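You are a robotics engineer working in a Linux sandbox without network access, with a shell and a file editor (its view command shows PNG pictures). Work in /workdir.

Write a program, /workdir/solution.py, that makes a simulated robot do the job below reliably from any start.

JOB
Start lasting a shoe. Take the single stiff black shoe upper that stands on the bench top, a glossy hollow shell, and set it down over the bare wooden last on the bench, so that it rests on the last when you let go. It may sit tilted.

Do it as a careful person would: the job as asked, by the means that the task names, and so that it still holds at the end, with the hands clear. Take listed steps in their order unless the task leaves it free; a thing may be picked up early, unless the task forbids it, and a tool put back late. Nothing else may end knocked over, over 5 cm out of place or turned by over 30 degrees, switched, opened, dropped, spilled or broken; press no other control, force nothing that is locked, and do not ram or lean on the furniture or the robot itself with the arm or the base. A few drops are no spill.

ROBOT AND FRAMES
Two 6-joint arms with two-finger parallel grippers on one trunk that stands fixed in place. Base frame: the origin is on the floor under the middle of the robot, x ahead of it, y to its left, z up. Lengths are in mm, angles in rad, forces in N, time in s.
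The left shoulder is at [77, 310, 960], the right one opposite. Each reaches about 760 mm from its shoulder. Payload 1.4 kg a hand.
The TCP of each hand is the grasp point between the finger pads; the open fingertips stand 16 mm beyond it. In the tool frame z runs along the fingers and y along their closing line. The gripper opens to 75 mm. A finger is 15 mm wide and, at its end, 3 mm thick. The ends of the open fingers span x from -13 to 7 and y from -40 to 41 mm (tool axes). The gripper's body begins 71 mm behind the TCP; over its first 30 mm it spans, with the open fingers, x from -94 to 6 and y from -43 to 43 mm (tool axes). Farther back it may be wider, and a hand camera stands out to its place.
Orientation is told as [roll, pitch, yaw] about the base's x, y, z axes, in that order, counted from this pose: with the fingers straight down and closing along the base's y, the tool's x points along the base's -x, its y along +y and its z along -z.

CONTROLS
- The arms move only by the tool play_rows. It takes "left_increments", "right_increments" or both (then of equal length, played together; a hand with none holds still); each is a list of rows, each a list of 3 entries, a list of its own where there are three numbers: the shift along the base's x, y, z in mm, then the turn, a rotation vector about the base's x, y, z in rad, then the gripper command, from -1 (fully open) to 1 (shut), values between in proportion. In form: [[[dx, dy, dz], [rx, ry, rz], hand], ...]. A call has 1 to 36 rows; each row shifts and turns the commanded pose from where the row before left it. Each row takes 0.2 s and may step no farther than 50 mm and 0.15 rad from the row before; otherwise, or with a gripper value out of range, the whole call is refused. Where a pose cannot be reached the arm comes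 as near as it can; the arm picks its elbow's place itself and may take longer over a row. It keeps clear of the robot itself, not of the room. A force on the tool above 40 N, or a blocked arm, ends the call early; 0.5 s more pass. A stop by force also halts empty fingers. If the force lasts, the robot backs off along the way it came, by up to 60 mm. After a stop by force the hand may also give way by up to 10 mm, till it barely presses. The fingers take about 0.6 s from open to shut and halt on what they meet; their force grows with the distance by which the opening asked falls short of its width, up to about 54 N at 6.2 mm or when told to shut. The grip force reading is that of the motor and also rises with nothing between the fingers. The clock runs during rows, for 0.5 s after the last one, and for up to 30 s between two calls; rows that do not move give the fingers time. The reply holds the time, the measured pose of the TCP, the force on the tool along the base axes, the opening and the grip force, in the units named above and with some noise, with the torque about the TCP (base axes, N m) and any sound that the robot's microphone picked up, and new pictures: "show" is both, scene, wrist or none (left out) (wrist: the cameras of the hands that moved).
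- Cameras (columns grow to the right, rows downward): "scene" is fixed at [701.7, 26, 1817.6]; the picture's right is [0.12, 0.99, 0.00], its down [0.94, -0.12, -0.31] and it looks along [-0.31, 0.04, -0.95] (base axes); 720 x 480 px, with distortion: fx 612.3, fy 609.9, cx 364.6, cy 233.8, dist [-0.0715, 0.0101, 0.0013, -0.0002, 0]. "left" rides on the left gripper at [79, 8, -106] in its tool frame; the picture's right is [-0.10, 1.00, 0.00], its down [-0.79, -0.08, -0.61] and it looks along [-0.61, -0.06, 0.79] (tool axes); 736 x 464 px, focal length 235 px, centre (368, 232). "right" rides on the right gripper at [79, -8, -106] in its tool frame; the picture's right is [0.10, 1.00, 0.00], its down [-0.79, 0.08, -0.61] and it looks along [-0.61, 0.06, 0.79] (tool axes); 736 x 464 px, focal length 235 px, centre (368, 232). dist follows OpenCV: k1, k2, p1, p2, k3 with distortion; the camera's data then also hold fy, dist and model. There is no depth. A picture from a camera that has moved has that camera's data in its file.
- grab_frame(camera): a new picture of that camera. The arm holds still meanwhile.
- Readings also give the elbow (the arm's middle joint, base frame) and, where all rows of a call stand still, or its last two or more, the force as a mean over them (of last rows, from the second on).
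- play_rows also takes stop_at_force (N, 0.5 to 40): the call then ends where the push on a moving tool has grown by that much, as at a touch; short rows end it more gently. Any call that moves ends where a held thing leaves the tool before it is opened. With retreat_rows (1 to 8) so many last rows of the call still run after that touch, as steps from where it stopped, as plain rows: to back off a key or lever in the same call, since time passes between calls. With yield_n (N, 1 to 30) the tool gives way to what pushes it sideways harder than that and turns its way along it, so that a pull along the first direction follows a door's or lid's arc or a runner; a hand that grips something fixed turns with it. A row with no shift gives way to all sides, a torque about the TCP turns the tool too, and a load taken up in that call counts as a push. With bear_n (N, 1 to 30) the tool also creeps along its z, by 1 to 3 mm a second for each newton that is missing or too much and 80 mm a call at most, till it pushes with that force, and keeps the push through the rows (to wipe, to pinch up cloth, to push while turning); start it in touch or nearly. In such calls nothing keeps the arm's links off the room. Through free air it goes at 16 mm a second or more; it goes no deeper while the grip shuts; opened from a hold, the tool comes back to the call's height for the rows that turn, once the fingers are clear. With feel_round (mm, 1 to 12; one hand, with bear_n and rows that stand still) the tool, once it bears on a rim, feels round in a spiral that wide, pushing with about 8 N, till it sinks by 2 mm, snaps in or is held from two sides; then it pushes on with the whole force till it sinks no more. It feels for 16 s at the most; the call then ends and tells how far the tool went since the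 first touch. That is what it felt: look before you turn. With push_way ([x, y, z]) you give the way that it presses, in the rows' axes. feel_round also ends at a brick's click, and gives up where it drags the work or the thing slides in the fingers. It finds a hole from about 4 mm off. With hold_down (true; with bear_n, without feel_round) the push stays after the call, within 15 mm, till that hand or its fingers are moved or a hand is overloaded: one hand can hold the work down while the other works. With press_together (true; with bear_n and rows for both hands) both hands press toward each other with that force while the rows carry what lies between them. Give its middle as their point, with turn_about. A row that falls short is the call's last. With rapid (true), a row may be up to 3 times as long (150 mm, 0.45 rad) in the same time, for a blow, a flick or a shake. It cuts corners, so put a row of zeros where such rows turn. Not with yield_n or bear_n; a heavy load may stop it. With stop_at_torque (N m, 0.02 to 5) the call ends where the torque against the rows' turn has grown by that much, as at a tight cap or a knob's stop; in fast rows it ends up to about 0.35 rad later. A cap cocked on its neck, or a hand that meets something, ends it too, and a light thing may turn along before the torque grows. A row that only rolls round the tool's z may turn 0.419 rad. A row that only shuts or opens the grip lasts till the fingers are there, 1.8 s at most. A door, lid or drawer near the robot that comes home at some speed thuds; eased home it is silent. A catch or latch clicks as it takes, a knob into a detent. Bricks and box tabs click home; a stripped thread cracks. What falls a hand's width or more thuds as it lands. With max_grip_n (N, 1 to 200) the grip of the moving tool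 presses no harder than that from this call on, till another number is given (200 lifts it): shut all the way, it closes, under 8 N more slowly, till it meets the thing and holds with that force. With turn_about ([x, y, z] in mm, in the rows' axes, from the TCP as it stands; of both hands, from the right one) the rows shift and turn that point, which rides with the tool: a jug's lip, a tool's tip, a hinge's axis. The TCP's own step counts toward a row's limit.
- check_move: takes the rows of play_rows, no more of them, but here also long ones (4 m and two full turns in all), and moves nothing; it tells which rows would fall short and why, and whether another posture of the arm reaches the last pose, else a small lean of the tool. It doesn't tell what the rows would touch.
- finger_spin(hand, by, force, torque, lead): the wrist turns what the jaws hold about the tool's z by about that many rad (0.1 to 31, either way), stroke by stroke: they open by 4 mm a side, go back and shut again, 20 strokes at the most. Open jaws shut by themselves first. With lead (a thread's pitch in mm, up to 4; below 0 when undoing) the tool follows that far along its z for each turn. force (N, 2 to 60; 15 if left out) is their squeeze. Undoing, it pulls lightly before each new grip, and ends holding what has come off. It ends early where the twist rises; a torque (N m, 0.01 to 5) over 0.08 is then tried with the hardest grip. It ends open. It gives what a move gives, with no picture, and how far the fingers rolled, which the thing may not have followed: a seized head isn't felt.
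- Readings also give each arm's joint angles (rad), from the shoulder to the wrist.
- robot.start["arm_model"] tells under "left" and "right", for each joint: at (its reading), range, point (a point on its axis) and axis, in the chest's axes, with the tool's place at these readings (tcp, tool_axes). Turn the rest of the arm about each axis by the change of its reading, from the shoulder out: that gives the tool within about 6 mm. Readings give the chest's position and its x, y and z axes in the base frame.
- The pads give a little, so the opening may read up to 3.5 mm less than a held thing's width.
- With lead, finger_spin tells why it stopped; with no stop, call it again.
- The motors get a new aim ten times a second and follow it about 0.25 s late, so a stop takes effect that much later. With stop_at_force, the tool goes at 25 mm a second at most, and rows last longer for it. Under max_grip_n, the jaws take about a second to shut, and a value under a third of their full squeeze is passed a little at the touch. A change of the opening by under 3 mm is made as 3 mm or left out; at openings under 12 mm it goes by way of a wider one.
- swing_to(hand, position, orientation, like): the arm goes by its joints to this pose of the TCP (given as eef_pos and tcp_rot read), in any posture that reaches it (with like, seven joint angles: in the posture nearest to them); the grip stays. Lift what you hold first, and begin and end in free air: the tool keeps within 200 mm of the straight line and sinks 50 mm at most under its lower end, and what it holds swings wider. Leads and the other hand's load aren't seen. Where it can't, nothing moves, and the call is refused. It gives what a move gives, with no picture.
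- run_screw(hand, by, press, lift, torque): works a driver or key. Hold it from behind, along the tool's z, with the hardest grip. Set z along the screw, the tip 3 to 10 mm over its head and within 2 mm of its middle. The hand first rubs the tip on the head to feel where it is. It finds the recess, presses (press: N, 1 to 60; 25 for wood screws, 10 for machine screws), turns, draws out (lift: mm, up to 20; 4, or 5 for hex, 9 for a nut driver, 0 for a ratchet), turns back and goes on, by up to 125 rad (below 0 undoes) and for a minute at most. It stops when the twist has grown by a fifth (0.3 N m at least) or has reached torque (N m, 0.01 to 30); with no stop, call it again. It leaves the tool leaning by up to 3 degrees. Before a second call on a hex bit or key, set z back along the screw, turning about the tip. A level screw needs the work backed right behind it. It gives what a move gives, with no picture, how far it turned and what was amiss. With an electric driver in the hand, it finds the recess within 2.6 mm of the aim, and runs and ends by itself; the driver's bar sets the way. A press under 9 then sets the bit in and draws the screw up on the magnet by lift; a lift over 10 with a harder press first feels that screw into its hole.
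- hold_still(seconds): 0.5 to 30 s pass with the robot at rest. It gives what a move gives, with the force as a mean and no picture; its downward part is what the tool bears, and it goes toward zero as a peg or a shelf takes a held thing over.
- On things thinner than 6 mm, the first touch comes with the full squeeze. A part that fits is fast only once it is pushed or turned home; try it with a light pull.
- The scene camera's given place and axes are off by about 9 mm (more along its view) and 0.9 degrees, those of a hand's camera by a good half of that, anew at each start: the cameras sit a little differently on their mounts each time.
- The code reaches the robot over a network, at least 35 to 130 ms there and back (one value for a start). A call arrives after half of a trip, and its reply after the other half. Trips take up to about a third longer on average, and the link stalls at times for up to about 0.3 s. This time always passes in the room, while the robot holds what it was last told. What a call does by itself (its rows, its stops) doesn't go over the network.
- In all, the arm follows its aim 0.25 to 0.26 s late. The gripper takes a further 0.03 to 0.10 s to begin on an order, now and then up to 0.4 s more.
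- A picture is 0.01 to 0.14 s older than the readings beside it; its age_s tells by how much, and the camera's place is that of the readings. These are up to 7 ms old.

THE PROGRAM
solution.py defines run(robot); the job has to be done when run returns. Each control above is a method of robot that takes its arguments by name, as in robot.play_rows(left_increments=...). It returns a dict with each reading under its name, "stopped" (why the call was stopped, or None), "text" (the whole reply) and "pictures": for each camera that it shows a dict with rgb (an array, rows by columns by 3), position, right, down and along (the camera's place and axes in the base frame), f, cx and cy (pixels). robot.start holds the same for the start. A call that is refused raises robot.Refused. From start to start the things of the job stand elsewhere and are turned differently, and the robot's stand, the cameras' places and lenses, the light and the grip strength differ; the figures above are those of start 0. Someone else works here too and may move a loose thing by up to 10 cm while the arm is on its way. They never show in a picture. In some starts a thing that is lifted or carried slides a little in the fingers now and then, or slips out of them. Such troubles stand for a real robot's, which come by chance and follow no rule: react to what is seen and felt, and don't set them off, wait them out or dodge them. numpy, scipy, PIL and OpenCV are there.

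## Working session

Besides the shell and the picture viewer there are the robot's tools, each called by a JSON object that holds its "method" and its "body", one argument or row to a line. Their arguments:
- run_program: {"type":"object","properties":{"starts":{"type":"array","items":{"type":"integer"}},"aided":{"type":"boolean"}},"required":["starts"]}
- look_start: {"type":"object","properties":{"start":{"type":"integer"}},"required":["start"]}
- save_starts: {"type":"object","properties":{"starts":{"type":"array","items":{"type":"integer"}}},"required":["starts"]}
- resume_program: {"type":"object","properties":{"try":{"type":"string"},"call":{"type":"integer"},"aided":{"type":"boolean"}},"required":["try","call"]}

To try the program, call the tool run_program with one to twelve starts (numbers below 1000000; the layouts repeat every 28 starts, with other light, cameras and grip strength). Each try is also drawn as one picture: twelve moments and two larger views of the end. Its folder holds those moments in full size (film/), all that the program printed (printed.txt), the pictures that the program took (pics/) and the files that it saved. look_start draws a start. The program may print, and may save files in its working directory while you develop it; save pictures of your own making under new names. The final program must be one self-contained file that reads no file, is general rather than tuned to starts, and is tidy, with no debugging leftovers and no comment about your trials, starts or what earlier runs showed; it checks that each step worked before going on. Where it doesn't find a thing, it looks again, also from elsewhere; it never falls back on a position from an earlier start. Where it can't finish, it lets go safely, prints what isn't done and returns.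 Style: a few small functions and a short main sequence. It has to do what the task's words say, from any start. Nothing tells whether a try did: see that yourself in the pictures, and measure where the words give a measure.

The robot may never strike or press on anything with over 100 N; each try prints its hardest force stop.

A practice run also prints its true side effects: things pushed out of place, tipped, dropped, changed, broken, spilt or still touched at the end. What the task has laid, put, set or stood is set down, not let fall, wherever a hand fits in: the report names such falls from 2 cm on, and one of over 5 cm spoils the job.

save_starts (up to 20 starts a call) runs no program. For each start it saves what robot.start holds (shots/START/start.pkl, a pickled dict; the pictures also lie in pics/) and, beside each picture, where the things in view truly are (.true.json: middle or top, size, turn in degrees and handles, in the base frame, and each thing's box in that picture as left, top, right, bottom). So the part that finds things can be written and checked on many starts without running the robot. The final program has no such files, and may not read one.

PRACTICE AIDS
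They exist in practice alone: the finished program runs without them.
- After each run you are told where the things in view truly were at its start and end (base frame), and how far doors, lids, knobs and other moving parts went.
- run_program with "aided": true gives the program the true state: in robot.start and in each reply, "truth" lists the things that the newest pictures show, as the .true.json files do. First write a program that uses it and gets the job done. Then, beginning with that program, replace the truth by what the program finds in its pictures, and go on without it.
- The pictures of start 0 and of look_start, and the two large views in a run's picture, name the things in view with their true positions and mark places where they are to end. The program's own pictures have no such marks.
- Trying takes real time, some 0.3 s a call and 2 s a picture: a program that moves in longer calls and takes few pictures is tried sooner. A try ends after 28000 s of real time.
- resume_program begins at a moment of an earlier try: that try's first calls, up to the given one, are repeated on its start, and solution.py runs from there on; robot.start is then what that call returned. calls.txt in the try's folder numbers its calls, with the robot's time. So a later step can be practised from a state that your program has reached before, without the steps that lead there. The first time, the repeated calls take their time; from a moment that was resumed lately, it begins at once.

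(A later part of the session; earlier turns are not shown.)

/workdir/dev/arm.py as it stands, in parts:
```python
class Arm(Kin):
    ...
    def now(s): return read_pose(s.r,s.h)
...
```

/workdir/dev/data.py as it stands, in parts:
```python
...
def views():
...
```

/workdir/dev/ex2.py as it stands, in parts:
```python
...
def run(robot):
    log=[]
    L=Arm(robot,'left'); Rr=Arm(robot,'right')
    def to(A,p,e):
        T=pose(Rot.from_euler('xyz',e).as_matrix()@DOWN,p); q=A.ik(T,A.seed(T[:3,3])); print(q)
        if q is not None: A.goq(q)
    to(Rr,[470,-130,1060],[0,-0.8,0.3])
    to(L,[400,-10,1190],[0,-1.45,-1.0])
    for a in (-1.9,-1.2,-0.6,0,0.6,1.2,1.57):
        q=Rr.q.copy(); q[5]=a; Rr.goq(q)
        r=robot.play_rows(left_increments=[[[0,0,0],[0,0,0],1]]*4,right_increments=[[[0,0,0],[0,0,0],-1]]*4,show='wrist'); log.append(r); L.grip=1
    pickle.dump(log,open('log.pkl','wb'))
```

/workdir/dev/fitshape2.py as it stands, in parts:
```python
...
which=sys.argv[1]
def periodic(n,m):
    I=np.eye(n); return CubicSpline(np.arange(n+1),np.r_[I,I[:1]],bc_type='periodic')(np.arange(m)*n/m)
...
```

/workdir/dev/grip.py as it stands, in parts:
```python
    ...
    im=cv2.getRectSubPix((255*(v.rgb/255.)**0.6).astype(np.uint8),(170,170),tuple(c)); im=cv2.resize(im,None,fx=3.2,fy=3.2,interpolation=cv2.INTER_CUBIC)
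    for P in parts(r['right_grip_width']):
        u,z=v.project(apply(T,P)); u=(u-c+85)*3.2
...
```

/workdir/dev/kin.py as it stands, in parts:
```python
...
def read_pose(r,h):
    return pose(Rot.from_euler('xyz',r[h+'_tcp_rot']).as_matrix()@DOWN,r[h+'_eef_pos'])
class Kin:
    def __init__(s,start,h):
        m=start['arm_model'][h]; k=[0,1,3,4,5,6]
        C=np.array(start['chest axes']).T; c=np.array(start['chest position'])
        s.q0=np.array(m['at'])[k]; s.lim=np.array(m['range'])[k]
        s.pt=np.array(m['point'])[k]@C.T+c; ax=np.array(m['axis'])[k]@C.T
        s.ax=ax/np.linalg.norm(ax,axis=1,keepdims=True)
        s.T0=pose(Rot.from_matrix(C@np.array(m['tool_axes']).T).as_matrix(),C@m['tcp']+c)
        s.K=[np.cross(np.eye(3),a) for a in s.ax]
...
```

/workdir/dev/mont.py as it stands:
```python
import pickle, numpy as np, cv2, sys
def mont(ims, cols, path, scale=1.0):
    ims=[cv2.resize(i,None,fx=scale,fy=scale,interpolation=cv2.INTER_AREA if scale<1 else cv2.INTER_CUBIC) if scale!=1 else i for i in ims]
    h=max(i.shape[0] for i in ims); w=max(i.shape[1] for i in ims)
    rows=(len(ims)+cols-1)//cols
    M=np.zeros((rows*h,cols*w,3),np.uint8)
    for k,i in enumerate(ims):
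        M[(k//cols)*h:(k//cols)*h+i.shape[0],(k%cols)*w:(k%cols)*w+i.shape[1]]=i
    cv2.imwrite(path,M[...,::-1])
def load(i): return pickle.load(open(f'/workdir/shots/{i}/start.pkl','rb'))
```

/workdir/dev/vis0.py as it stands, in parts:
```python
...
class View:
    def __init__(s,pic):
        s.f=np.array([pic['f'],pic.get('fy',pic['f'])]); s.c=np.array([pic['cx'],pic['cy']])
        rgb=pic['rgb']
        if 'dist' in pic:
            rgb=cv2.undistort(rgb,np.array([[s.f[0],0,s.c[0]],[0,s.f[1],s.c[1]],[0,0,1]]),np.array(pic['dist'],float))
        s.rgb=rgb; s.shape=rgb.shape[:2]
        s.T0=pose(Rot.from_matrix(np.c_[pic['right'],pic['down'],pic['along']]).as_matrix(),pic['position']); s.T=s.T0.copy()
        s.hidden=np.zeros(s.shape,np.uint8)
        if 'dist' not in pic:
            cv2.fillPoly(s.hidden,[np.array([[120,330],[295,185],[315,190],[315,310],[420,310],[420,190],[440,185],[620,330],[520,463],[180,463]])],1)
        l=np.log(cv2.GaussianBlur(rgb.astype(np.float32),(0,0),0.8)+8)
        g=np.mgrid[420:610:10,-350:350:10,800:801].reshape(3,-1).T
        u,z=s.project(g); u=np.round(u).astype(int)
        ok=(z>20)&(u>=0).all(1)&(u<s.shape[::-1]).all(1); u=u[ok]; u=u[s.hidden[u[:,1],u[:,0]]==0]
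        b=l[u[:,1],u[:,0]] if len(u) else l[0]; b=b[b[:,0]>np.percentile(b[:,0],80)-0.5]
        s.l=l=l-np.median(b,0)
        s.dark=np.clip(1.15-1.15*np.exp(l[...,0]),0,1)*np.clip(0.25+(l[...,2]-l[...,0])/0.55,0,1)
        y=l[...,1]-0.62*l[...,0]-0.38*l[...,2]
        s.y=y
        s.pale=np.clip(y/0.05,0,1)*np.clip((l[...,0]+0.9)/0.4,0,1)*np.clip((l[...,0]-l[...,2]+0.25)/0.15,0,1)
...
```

```bash
cd /workdir/dev; cat > main.py <<'E'
"""Set the stiff black shoe upper down over the wooden last, toe over toe.

Both things are found by fitting their outlines to the pictures. One hand pinches the
upper's wall at the opening and carries it while the other hand's camera watches. Where
no single pinch reaches both places, the upper is set on the bench and taken anew.
Poses are 4 x 4 matrices in the base frame; a thing's own x runs from heel to toe.
"""
from itertools import product

import cv2
import numpy as np
from scipy.interpolate import CubicSpline
from scipy.ndimage import map_coordinates
from scipy.spatial.transform import Rotation

BENCH = 800.0            # height of the bench top
CARRY = 105.0            # the upper's lower rim travels this far over the bench
BACK_ROW = 125.0         # height kept over the things at the back of the bench
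JAWS_APART = -0.0 + 0.33  # gripper command for an opening of 25 mm
SIDE = {"left": 1, "right": -1}


class Setback(Exception):
    """A step did not work out."""


# ---------------------------------------------------------------- poses

def pose(position=(0, 0, 0), turn=(0, 0, 0)):
    """A pose from a position and a rotation vector or matrix."""
    T = np.eye(4)
    T[:3, :3] = (Rotation.from_matrix if np.ndim(turn) == 2 else Rotation.from_rotvec)(turn).as_matrix()
    T[:3, 3] = position
    return T


def level(x, y, yaw, height=0.0):
    return pose((x, y, BENCH + height), (0, 0, yaw))


def heading(T):
    return np.arctan2(T[1, 0], T[0, 0])


def apply(T, points):
    return points @ T[:3, :3].T + T[:3, 3]


def nudge(T, step):
    """T shifted and turned about its own origin; step is a shift and a rotation vector."""
    return pose(T[:3, 3] + step[:3], pose(turn=step[3:])[:3, :3] @ T[:3, :3])


def between(A, B):
    """The step that nudges A onto B."""
    return np.r_[B[:3, 3] - A[:3, 3], Rotation.from_matrix(B[:3, :3] @ A[:3, :3].T).as_rotvec()]


def raised(T, height):
    return pose((0, 0, height)) @ T


def size(step):
    """How far a step moves the ends of a shoe, in mm."""
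    return np.linalg.norm(step[:3]) + 100 * np.linalg.norm(step[3:])


def unit(v):
    return v / np.linalg.norm(v)


# ---------------------------------------------------------------- shapes

# The upper's wall runs straight from its lower rim to its top rim: 16 stations from the toe round the left.
LOWER_RIM, TOP_RIM = (CubicSpline(range(17), rim + rim[:1], bc_type="periodic") for rim in (
    [(122, -4, 1), (108, 20, 2), (82, 41, 2), (46, 61, 2), (6, 76, 1), (-29, 81, 2), (-73, 68, 5),
     (-109, 39, 5), (-122, -3, 4), (-113, -46, 6), (-81, -75, 10), (-44, -81, 19), (-8, -73, 27),
     (41, -60, 20), (78, -47, 10), (109, -26, 3)],
    [(39, -3, 35), (34, 10, 38), (24, 20, 40), (7, 28, 43), (-13, 31, 48), (-35, 29, 52), (-61, 22, 53),
     (-85, 10, 56), (-95, -6, 58), (-86, -22, 56), (-64, -37, 52), (-35, -46, 51), (-8, -48, 46),
     (15, -43, 42), (32, -31, 37), (39, -16, 35)]))

# Cross-sections of the last: x, its lean, middle y, half width, its taper, bottom z, top z.
LAST_SECTIONS = np.array([
    (-117, 7, 2, 0, 0, 4, 63), (-115, 10, 2, 15, 8, 3, 76), (-98, 3, 1, 31, 18, -2, 79),
    (-63, 0, 0, 34, 19, -4, 79), (-22, 4, -4, 34, 18, -3, 75), (10, 0, -3, 40, 17, -4, 58),
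    (44, 0, 0, 44, 9, -6, 40), (81, 1, 2, 39, 8, -3, 31), (107, 1, 3, 30, 5, -2, 26),
    (116, 0, 3, 19, 7, 4, 20), (117, 0, 5, 1, 0, 11, 11)])

SEAT = pose((4, 5.5, 39), (0, 0.157, 0))  # the upper resting on the last, in the last's frame


def upper_mesh():
    s, t = np.arange(64) / 4, np.linspace(0, 1, 4)[:, None, None]
    return (1 - t) * LOWER_RIM(s) + t * TOP_RIM(s)


def last_mesh():
    sections = CubicSpline(range(11), LAST_SECTIONS, bc_type="natural")(np.linspace(0, 10, 31))
    x, lean, y, width, taper, bottom, top = sections.T[..., None]
    around = np.arange(20) * np.pi / 10
    across, up = (np.sign(v) * np.abs(v) ** 0.7 for v in (np.cos(around), np.sin(around)))
    t = (1 + up) / 2
    return np.stack([x + lean * t, y + (width - taper * t) * across, np.maximum(bottom + (top - bottom) * t, 0)], -1)


def box(xs, ys, zs):
    return np.array(list(product(xs, ys, zs)), float)


def hand_parts(opening):
    """Convex pieces of a hand in its tool frame: fingers, body, wrist and camera."""
    neck = box((-22, 6), (0, 7), (-10,))
    finger = np.r_[neck, box((-7, 7), (0, 3), (16,))], np.r_[neck, box((-88, 0), (0, 26), (-57, -71))]
    return [(part + (0, opening / 2, 0)) * (1, side, 1) for part in finger for side in (1, -1)] + [
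        box((-90, 4), (-44, 44), (-71, -101)), box((-85, -3), (-40, 40), (-101, -210)),
        box((-20, 40, 100), (-14, 14), (-100, -130))]


def pinch(station, lean, face):
    """The tool's pose on the upper with the wall between the pads, leaning along the wall."""
    down = LOWER_RIM(station) - TOP_RIM(station)
    normal = unit(np.cross(down, 0.7 * TOP_RIM(station, 1) + 0.3 * LOWER_RIM(station, 1)))
    down = unit(np.cross(TOP_RIM(station, 1), normal))
    y, z = face * normal, apply(pose(turn=normal * lean), down)
    return pose(TOP_RIM(station) + down * (6 + 8 * np.cos(lean)) - 8 * z, np.c_[np.cross(y, z), y, z])


MESH = {"upper": upper_mesh(), "last": last_mesh()}

# Station: leans in tens of degrees at which the open fingers clear the rest of the upper, for either face.
PINCHES = np.array([pinch(station, np.radians(10 * lean), face) for face, table in (
    (1, {3.5: (-4, -3, -2), 4: (-4, -3, -2, -1), 4.5: (-3, -2, -1), 5: (-3, -2, -1, 0), 5.5: (-2, -1, 0, 1),
         6: (-2, -1, 0, 1), 10: (-4, -3, -2), 10.5: (-4, -3, -2), 11: (-3, -2, -1), 11.5: (-3, -2, -1)}),
    (-1, {3.5: (0, 1), 4: (0, 1, 2, 3), 4.5: (0, 1, 2, 3), 5: (1, 2, 3, 4), 5.5: (2, 3, 4), 6: (2, 3, 4),
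          10: (-1, 0, 1), 10.5: (-1, 0, 1), 11: (0, 1, 2), 11.5: (1, 2, 3), 12: (2, 3, 4)}))
    for station, leans in table.items() for lean in leans])

STAND_OFF = pose((0, 0, -42))    # from a pinch: the fingertips just clear of the rim
LOOK_OFF = pose((-20, 0, -95))   # from a pinch: the upper in full view of the hand's camera


# ---------------------------------------------------------------- arms

class Arm:
    """One arm. Its methods take true poses; error is what the pictures add to its readings."""

    REST = np.array([0.35, -0.55, 1.85, 1.0, 0.55, -0.65])  # left arm drawn back, camera on the bench
    GAUGE = 264.0, 245.0, 60.0, 73.9  # upper arm, forearm, its offset, wrist

    def __init__(self, robot, name):
        self.robot, self.name, self.side = robot, name, SIDE[name]
        self.limits = np.delete(robot.start["arm_model"][name]["range"], 2, 0)
        self.shoulder = np.array([60.0, 300.0 * self.side, 960.0])
        self.reading, self.error, self.grip = robot.start, np.zeros(6), -1.0
        self.command = self.read()

    def read(self):
        turn = Rotation.from_euler("xyz", self.reading[self.name + "_tcp_rot"]).as_matrix()
        return pose(self.reading[self.name + "_eef_pos"], turn @ np.diag([-1, 1, -1]))

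    def tool(self):
        return nudge(self.read(), self.error)

    def solve(self, T):
        """Joint angles for tool poses, and their least margin to a limit (negative: out of reach)."""
        upper, fore, offset, hand = self.GAUGE
        x, y, z = (T[..., :3, k] for k in range(3))
        wrist = T[..., :3, 3] - 44 * x - 166.3 * z - self.shoulder
        swing = np.arctan2(wrist[..., 1], wrist[..., 0])
        c, s = np.cos(swing), np.sin(swing)
        dip = np.arctan2(-z[..., 2], z[..., 0] * c + z[..., 1] * s)
        yaw = np.arcsin(np.clip(z[..., 1] * c - z[..., 0] * s, -1, 1))
        up = np.stack([c * np.sin(dip), s * np.sin(dip), np.cos(dip)], -1)
        roll = np.arctan2((y * up).sum(-1), -(x * up).sum(-1))
        out = np.hypot(wrist[..., 0], wrist[..., 1]) - 20 - hand * np.cos(dip)
        high = wrist[..., 2] + hand * np.sin(dip)
        span, lower = np.hypot(out, high), np.hypot(fore, offset)
        lift = np.arctan2(out, high) - np.arccos(np.clip((upper**2 + span**2 - lower**2) / (2 * upper * span), -1, 1))
        bend = np.arccos(np.clip((span**2 - upper**2 - lower**2) / (2 * upper * lower), -1, 1)) + np.arctan2(offset, fore)
        q = np.stack([-self.side * swing, lift, bend, dip + np.pi / 2 - lift - bend,
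                      np.pi / 2 + self.side * yaw, -self.side * roll], -1)
        margin = np.minimum(q - self.limits[:, 0], self.limits[:, 1] - q).min(-1)
        return q, np.minimum(margin, (upper + lower - span) / 150)

    def forward(self, q):
        upper, fore, offset, hand = self.GAUGE
        return (pose(self.shoulder, (0, 0, -self.side * q[0])) @ pose((20, 0, 0), (0, q[1], 0))
                @ pose((0, 0, upper), (0, q[2] - np.pi / 2, 0)) @ pose((fore, 0, offset), (0, q[3], 0))
                @ pose((hand, 0, 0), (0, 0, self.side * (q[4] - np.pi / 2)))
                @ pose(turn=(-self.side * q[5], 0, 0)) @ pose((166.3, 0, -44), (0, np.pi / 2, 0)))

    def play(self, commands, pace):
        """Send the tool through commanded poses, pace mm a row at the most."""
        rows = []
        for T in commands:
            step = between(self.command, T)
            count = max(1, int(np.ceil(max(np.linalg.norm(step[:3]), 300 * np.linalg.norm(step[3:])) / pace)))
            rows += [[(step[:3] / count).tolist(), (step[3:] / count).tolist(), self.grip]] * count
            self.command = T
        for first in range(0, len(rows), 36):
            self.reading = self.robot.play_rows(**{self.name + "_increments": rows[first:first + 36]})
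            if self.reading["stopped"]:
                self.command = self.read()
                raise Setback(f"the {self.name} arm was stopped: {self.reading['stopped']}")

    def move(self, poses, pace=25):
        """Move through true poses, as steps from where the tool is now."""
        slack = between(self.tool(), self.command)
        self.play([nudge(T, slack) for T in poses], pace)

    def swing(self, q):
        """Move by the joints, through free air."""
        start = self.solve(self.command)[0]
        q = np.clip(q, self.limits[:, 0] + 0.05, self.limits[:, 1] - 0.05)
        self.play([self.forward(v) for v in np.linspace(start, q, int(np.abs(q - start).max() / 0.07) + 2)[1:]], 42)

    def jaws(self, *grips):
        for self.grip in grips:
            self.play([self.command] * 2, 1)

    def rest(self):
        self.swing(self.REST * (-1, 1, 1, 1, 1, 1))

    def parts(self):
        """Convex pieces of the hand and the forearm, in the base frame."""
        parts = [apply(self.tool(), part) for part in hand_parts(self.reading[self.name + "_grip_width"])]
        link = box((-45, 45), (-45, 45), (-45, 60))
        return parts + [np.r_[link + self.reading[self.name + "_elbow"], link + apply(self.tool(), np.array([-44, 0, -200]))]]


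# ---------------------------------------------------------------- pictures

def camera_pose(picture):
    return pose(picture["position"], np.c_[picture["right"], picture["down"], picture["along"]])


def sample(image, pixels, order=0):
    return map_coordinates(image, [pixels[..., 1], pixels[..., 0]], order=order, mode="nearest")


class View:
    """A picture with its camera. The camera rides on pivot, which is off by error."""

    def __init__(self, picture, mount, error, spread, arms):
        self.focal = np.array([picture["f"], picture.get("fy", picture["f"])])
        self.centre = np.array([picture["cx"], picture["cy"]])
        self.rgb = picture["rgb"]
        if "dist" in picture:
            lens = np.r_[np.c_[np.diag(self.focal), self.centre], [[0, 0, 1]]]
            self.rgb = cv2.undistort(self.rgb, lens, np.array(picture["dist"], float))
        self.pivot, self.mount, self.spread = camera_pose(picture) @ np.linalg.inv(mount), mount, spread
        self.correct(error)
        self.blind = np.zeros(self.rgb.shape[:2], np.uint8)
        for part in (part for arm in arms for part in arm.parts()):
            pixels, depth = self.project(part)
            if depth.min() > 15:
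                cv2.fillConvexPoly(self.blind, cv2.convexHull(pixels.astype(np.int32)), 1)
        self.blind = cv2.dilate(self.blind, np.ones((15, 15)))
        self.read_colours()

    def correct(self, error):
        self.error, self.camera = error, nudge(self.pivot, error) @ self.mount

    def project(self, points):
        local = (points - self.camera[:3, 3]) @ self.camera[:3, :3]
        return local[..., :2] / np.maximum(local[..., 2:], 10) * self.focal + self.centre, local[..., 2]

    def sees(self, pixels):
        inside = (pixels > 3).all(-1) & (pixels < np.array(self.blind.shape[::-1]) - 4).all(-1)
        return inside & (sample(self.blind, pixels) == 0)

    def read_colours(self):
        """Maps of what looks like the upper, the last and bare bench, judged against the bench's own colour."""
        logs = np.log(cv2.GaussianBlur(self.rgb.astype(np.float32), (0, 0), 0.8) + 8)
        pixels = self.project(box(range(430, 640, 7), range(-400, 400, 7), (BENCH,)))[0]
        wood = logs[tuple(pixels[self.sees(pixels)].astype(int).T[::-1])]
        if len(wood) < 20:
            raise Setback("the bench is out of view")
        wood = wood[wood[:, 0] > np.percentile(wood[:, 0], 85) - 0.6]
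        red, green, blue = np.moveaxis(logs - np.median(wood, 0), -1, 0)
        yellow = green - 0.62 * red - 0.38 * blue
        self.cue = {
            "upper": np.clip(1.15 - 1.15 * np.exp(red), 0, 1) * np.clip(0.25 + (blue - red) / 0.55, 0, 1),
            "last": np.clip(yellow / 0.05, 0, 1) * np.clip((red + 0.9) / 0.4, 0, 1) * np.clip((red - blue + 0.25) / 0.15, 0, 1)}
        self.bare = (np.abs(cv2.blur(yellow, (5, 5))) < 0.025) & (np.abs(red - blue) < 0.18) & (red > -0.7)

    def draw(self, name, T):
        """The thing's depth picture: infinite beside it."""
        pixels, depth = self.project(apply(T, MESH[name]))
        beside = np.roll(pixels, -1, 1)
        quads = np.stack([pixels[:-1], beside[:-1], beside[1:], pixels[1:]], 2).reshape(-1, 4, 2)
        quads, depth = np.round(8 * quads).astype(np.int32), (depth[:-1] + depth[1:]).ravel() / 2
        image = np.full(self.blind.shape, np.inf, np.float32)
        for k in np.argsort(-depth)[:np.sum(depth > 25)] if depth.min() > 25 else np.flatnonzero(depth > 25):
            cv2.fillConvexPoly(image, quads[k], float(depth[k]), 8, 3)
        return image

    def outline(self, name, T, depths):
        """The pieces of the thing's outline in sight: middle in space and in the picture, outward normal, length."""
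        points = apply(T, MESH[name])
        pixels, depth = self.project(points)
        beside = np.roll(pixels, -1, 1)
        a, b = beside[1:] - pixels[:-1], pixels[1:] - beside[:-1]
        facing = np.sign(a[..., 0] * b[..., 1] - a[..., 1] * b[..., 0])
        ring, rib = np.diff(np.pad(facing, ((1, 1), (0, 0))), axis=0) != 0, facing != np.roll(facing, 1, 1)
        ends = np.r_[points[ring], points[:-1][rib]], np.r_[np.roll(points, -1, 1)[ring], points[1:][rib]]
        middle, run = (ends[0] + ends[1]) / 2, self.project(ends[1])[0] - self.project(ends[0])[0]
        pixels, depth = self.project(middle)
        length = np.linalg.norm(run, axis=1) + 1e-9
        normal = run[:, ::-1] * (1, -1) / length[:, None]
        covered = [np.isfinite(sample(depths[name], pixels + s * normal)).astype(int) for s in (-2, 2)]
        normal *= (covered[0] - covered[1])[:, None]
        keep = normal.any(1) & (length > 0.5) & (depth > 30) & self.sees(pixels)
        for other in set(depths) - {name}:
            for s in (-3, 3):
                keep &= sample(depths[other], pixels + s * normal) > depth
        return middle[keep], pixels[keep], normal[keep], length[keep]

    def edges(self, name, pixels, normal, reach):
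        """How far along each normal the picture has the thing's edge, and how clear it is."""
        half = max(2, reach // 5)
        steps = np.arange(-reach - half, reach + half + 1)
        line, along = pixels[:, None] + steps[:, None] * normal[:, None], (normal[:, ::-1] * (1, -1))[:, None]
        profile = np.mean([sample(self.cue[name], line + s * along, 1) for s in (-1.5, 0, 1.5)], 0)
        drop = sum(np.roll(profile, s, 1) - np.roll(profile, -s, 1) for s in range(1, half + 1))[:, half:-half] / half
        steps = steps[half:-half]
        best = np.clip(np.argmax(drop * np.exp(-0.7 * (steps / reach) ** 2), 1), 1, len(steps) - 2)
        before, peak, after = (drop[np.arange(len(best)), best + s] for s in (-1, 0, 1))
        return steps[best] + np.clip((after - before) / np.maximum(4 * peak - 2 * before - 2 * after, 1e-3), -0.5, 0.5), peak

    def slope(self, points, normal):
        """Pixels moved along the normals for each mm that the points move."""
        local = (points - self.camera[:3, 3]) @ self.camera[:3, :3]
        scaled = normal * self.focal / local[:, 2:]
        return np.c_[scaled, -(scaled * local[:, :2]).sum(1) / local[:, 2]] @ self.camera[:3, :3].T

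    def match(self, name, T, reach):
        """Slide the thing's silhouette over the picture: the best score, and T moved on the bench to match."""
        mask = np.isfinite(self.draw(name, T))[::2, ::2].astype(np.float32)
        band = cv2.dilate(mask, np.ones((9, 9))) - mask
        if mask.sum() < 30:
            return 0.0, T
        x, y, w, h = cv2.boundingRect((mask + band).astype(np.uint8))
        score, r = 0, reach // 2
        for part, image in ((mask, self.cue[name] - 0.5), (band, 0.5 - np.maximum(*self.cue.values()))):
            image = np.pad(np.where(self.blind, 0, image)[::2, ::2], r).astype(np.float32)
            score = score + cv2.matchTemplate(image[y:y + h + 2 * r, x:x + w + 2 * r], part[y:y + h, x:x + w] / part.sum(), cv2.TM_CCORR)
        _, best, _, at = cv2.minMaxLoc(score)
        middle = T[:3, 3] + (0, 0, 30)
        pixel = self.project(middle)[0] + 2 * (np.array(at) - r)
        ray = self.camera[:3, :3] @ np.r_[(pixel - self.centre) / self.focal, 1]
        return best, pose(self.camera[:3, 3] + ray * (middle[2] - self.camera[2, 3]) / min(ray[2], -0.05) - middle) @ T


# How far a pose may be off, as a shift and a turn.
STANDING = np.array([15, 15, 0.7, 0.006, 0.006, 0.15])
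LOOSE = np.array([12, 12, 12, 0.1, 0.1, 0.1])


def fit(views, poses, spreads, reaches=(20, 14, 10, 7, 5, 4, 4)):
    """Fit the things named in spreads, and the cameras' errors, to the edges in the views.

    Returns the new poses and, by thing and view, the mm of outline that match and that are in sight.
    """
    names, poses, guess = list(spreads), dict(poses), (poses, [view.error for view in views])
    prior = 1 / np.concatenate([spreads[name] for name in names] + [view.spread for view in views]) ** 2
    total = np.zeros(len(prior))
    for reach in reaches:
        matrix, vector, support = np.diag(prior), -prior * total, {name: [] for name in names}
        for v, view in enumerate(views, len(names)):
            depths = {name: view.draw(name, T) for name, T in poses.items()}
            for n, name in enumerate(names):
                points, pixels, normal, length = view.outline(name, poses[name], depths)
                off, clear = view.edges(name, pixels, normal, reach)
                slope = view.slope(points, normal)
                per_mm = view.focal[0] / view.project(points)[1]
                noise = np.hypot(1.0, per_mm)
                weight = np.clip(clear / 0.3, 0, 1) ** 2 * length / 20 / noise**2 / (1 + (off / (0.3 * reach)) ** 2)
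                rows = np.zeros((len(points), len(prior)))
                rows[:, 6 * n:6 * n + 6] = np.c_[slope, np.cross(points - poses[name][:3, 3], slope)]
                rows[:, 6 * v:6 * v + 6] = -np.c_[slope, np.cross(points - view.pivot[:3, 3], slope)]
                matrix, vector = matrix + rows.T @ (rows * weight[:, None]), vector + rows.T @ (weight * off)
                good = (np.abs(off) < np.minimum(1.4 * noise, 2.9)) & (clear > 0.15)
                support[name].append(((length / per_mm)[good].sum(), (length / per_mm).sum()))
        total += np.linalg.solve(matrix, vector)
        steps = total.reshape(-1, 6)
        poses.update({name: nudge(guess[0][name], step) for name, step in zip(names, steps)})
        for view, error, step in zip(views, guess[1], steps[len(names):]):
            view.correct(error + step)
    return poses, {name: np.array(rows) for name, rows in support.items()}


def agrees(support, share=0.6, least=150):
    matched, in_sight = np.reshape(support, (-1, 2)).sum(0)
    return matched > max(least, share * in_sight)
E
python3 - <<'E'
import sys; sys.path.insert(0,'/workdir/dev')
from main import *
from mont import load
class R: start=load(0)
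for h in SIDE:
    a=Arm(R,h); q,m=a.solve(a.read()); print(q.round(3),R.start[h+'_joint angles'],between(a.forward(q),a.read()).round(3))
    for p,e in (((300,330,1130),(0,-0.87,-0.75)),((290,300,1120),(0,-0.87,-0.75)),((300,260,1130),(0,-0.87,-0.7))):
        T=pose(np.array(p)*[1,a.side,1],Rotation.from_euler('xyz',np.array(e)*[1,1,a.side]).as_matrix()@np.diag([-1,1,-1])); print(a.solve(T))
E
```

```text
[-0.546  0.108  1.552  1.478  1.581 -0.544] [-0.546, 0.108, 0.0, 1.552, 1.478, 1.581, -0.543] [ 0.  0.  0.  0.  0. -0.]
(array([-0.52559855, -0.26351729,  1.55216183,  1.52087266,  0.75061782,
       -1.13014848]), np.float64(0.015017342602832828))
(array([-0.40324184, -0.39062178,  1.69059564,  1.39354602,  0.79727294,
       -0.96816758]), np.float64(0.14234398447515328))
(array([-0.14255012, -0.45073576,  1.71445437,  1.2099339 ,  0.96374098,
       -0.62605573]), np.float64(0.3259561021495281))
[0.712 0.183 1.455 1.498 1.575 0.71 ] [0.71, 0.183, 0.0, 1.456, 1.499, 1.574, 0.709] [ 0.  0.  0.  0.  0. -0.]
(array([-0.52559855, -0.26351729,  1.55216183,  1.52087266,  0.75061782,
       -1.13014848]), np.float64(0.015017342602832828))
(array([-0.40324184, -0.39062178,  1.69059564,  1.39354602,  0.79727294,
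       -0.96816758]), np.float64(0.14234398447515328))
(array([-0.14255012, -0.45073576,  1.71445437,  1.2099339 ,  0.96374098,
       -0.62605573]), np.float64(0.3259561021495281))
```

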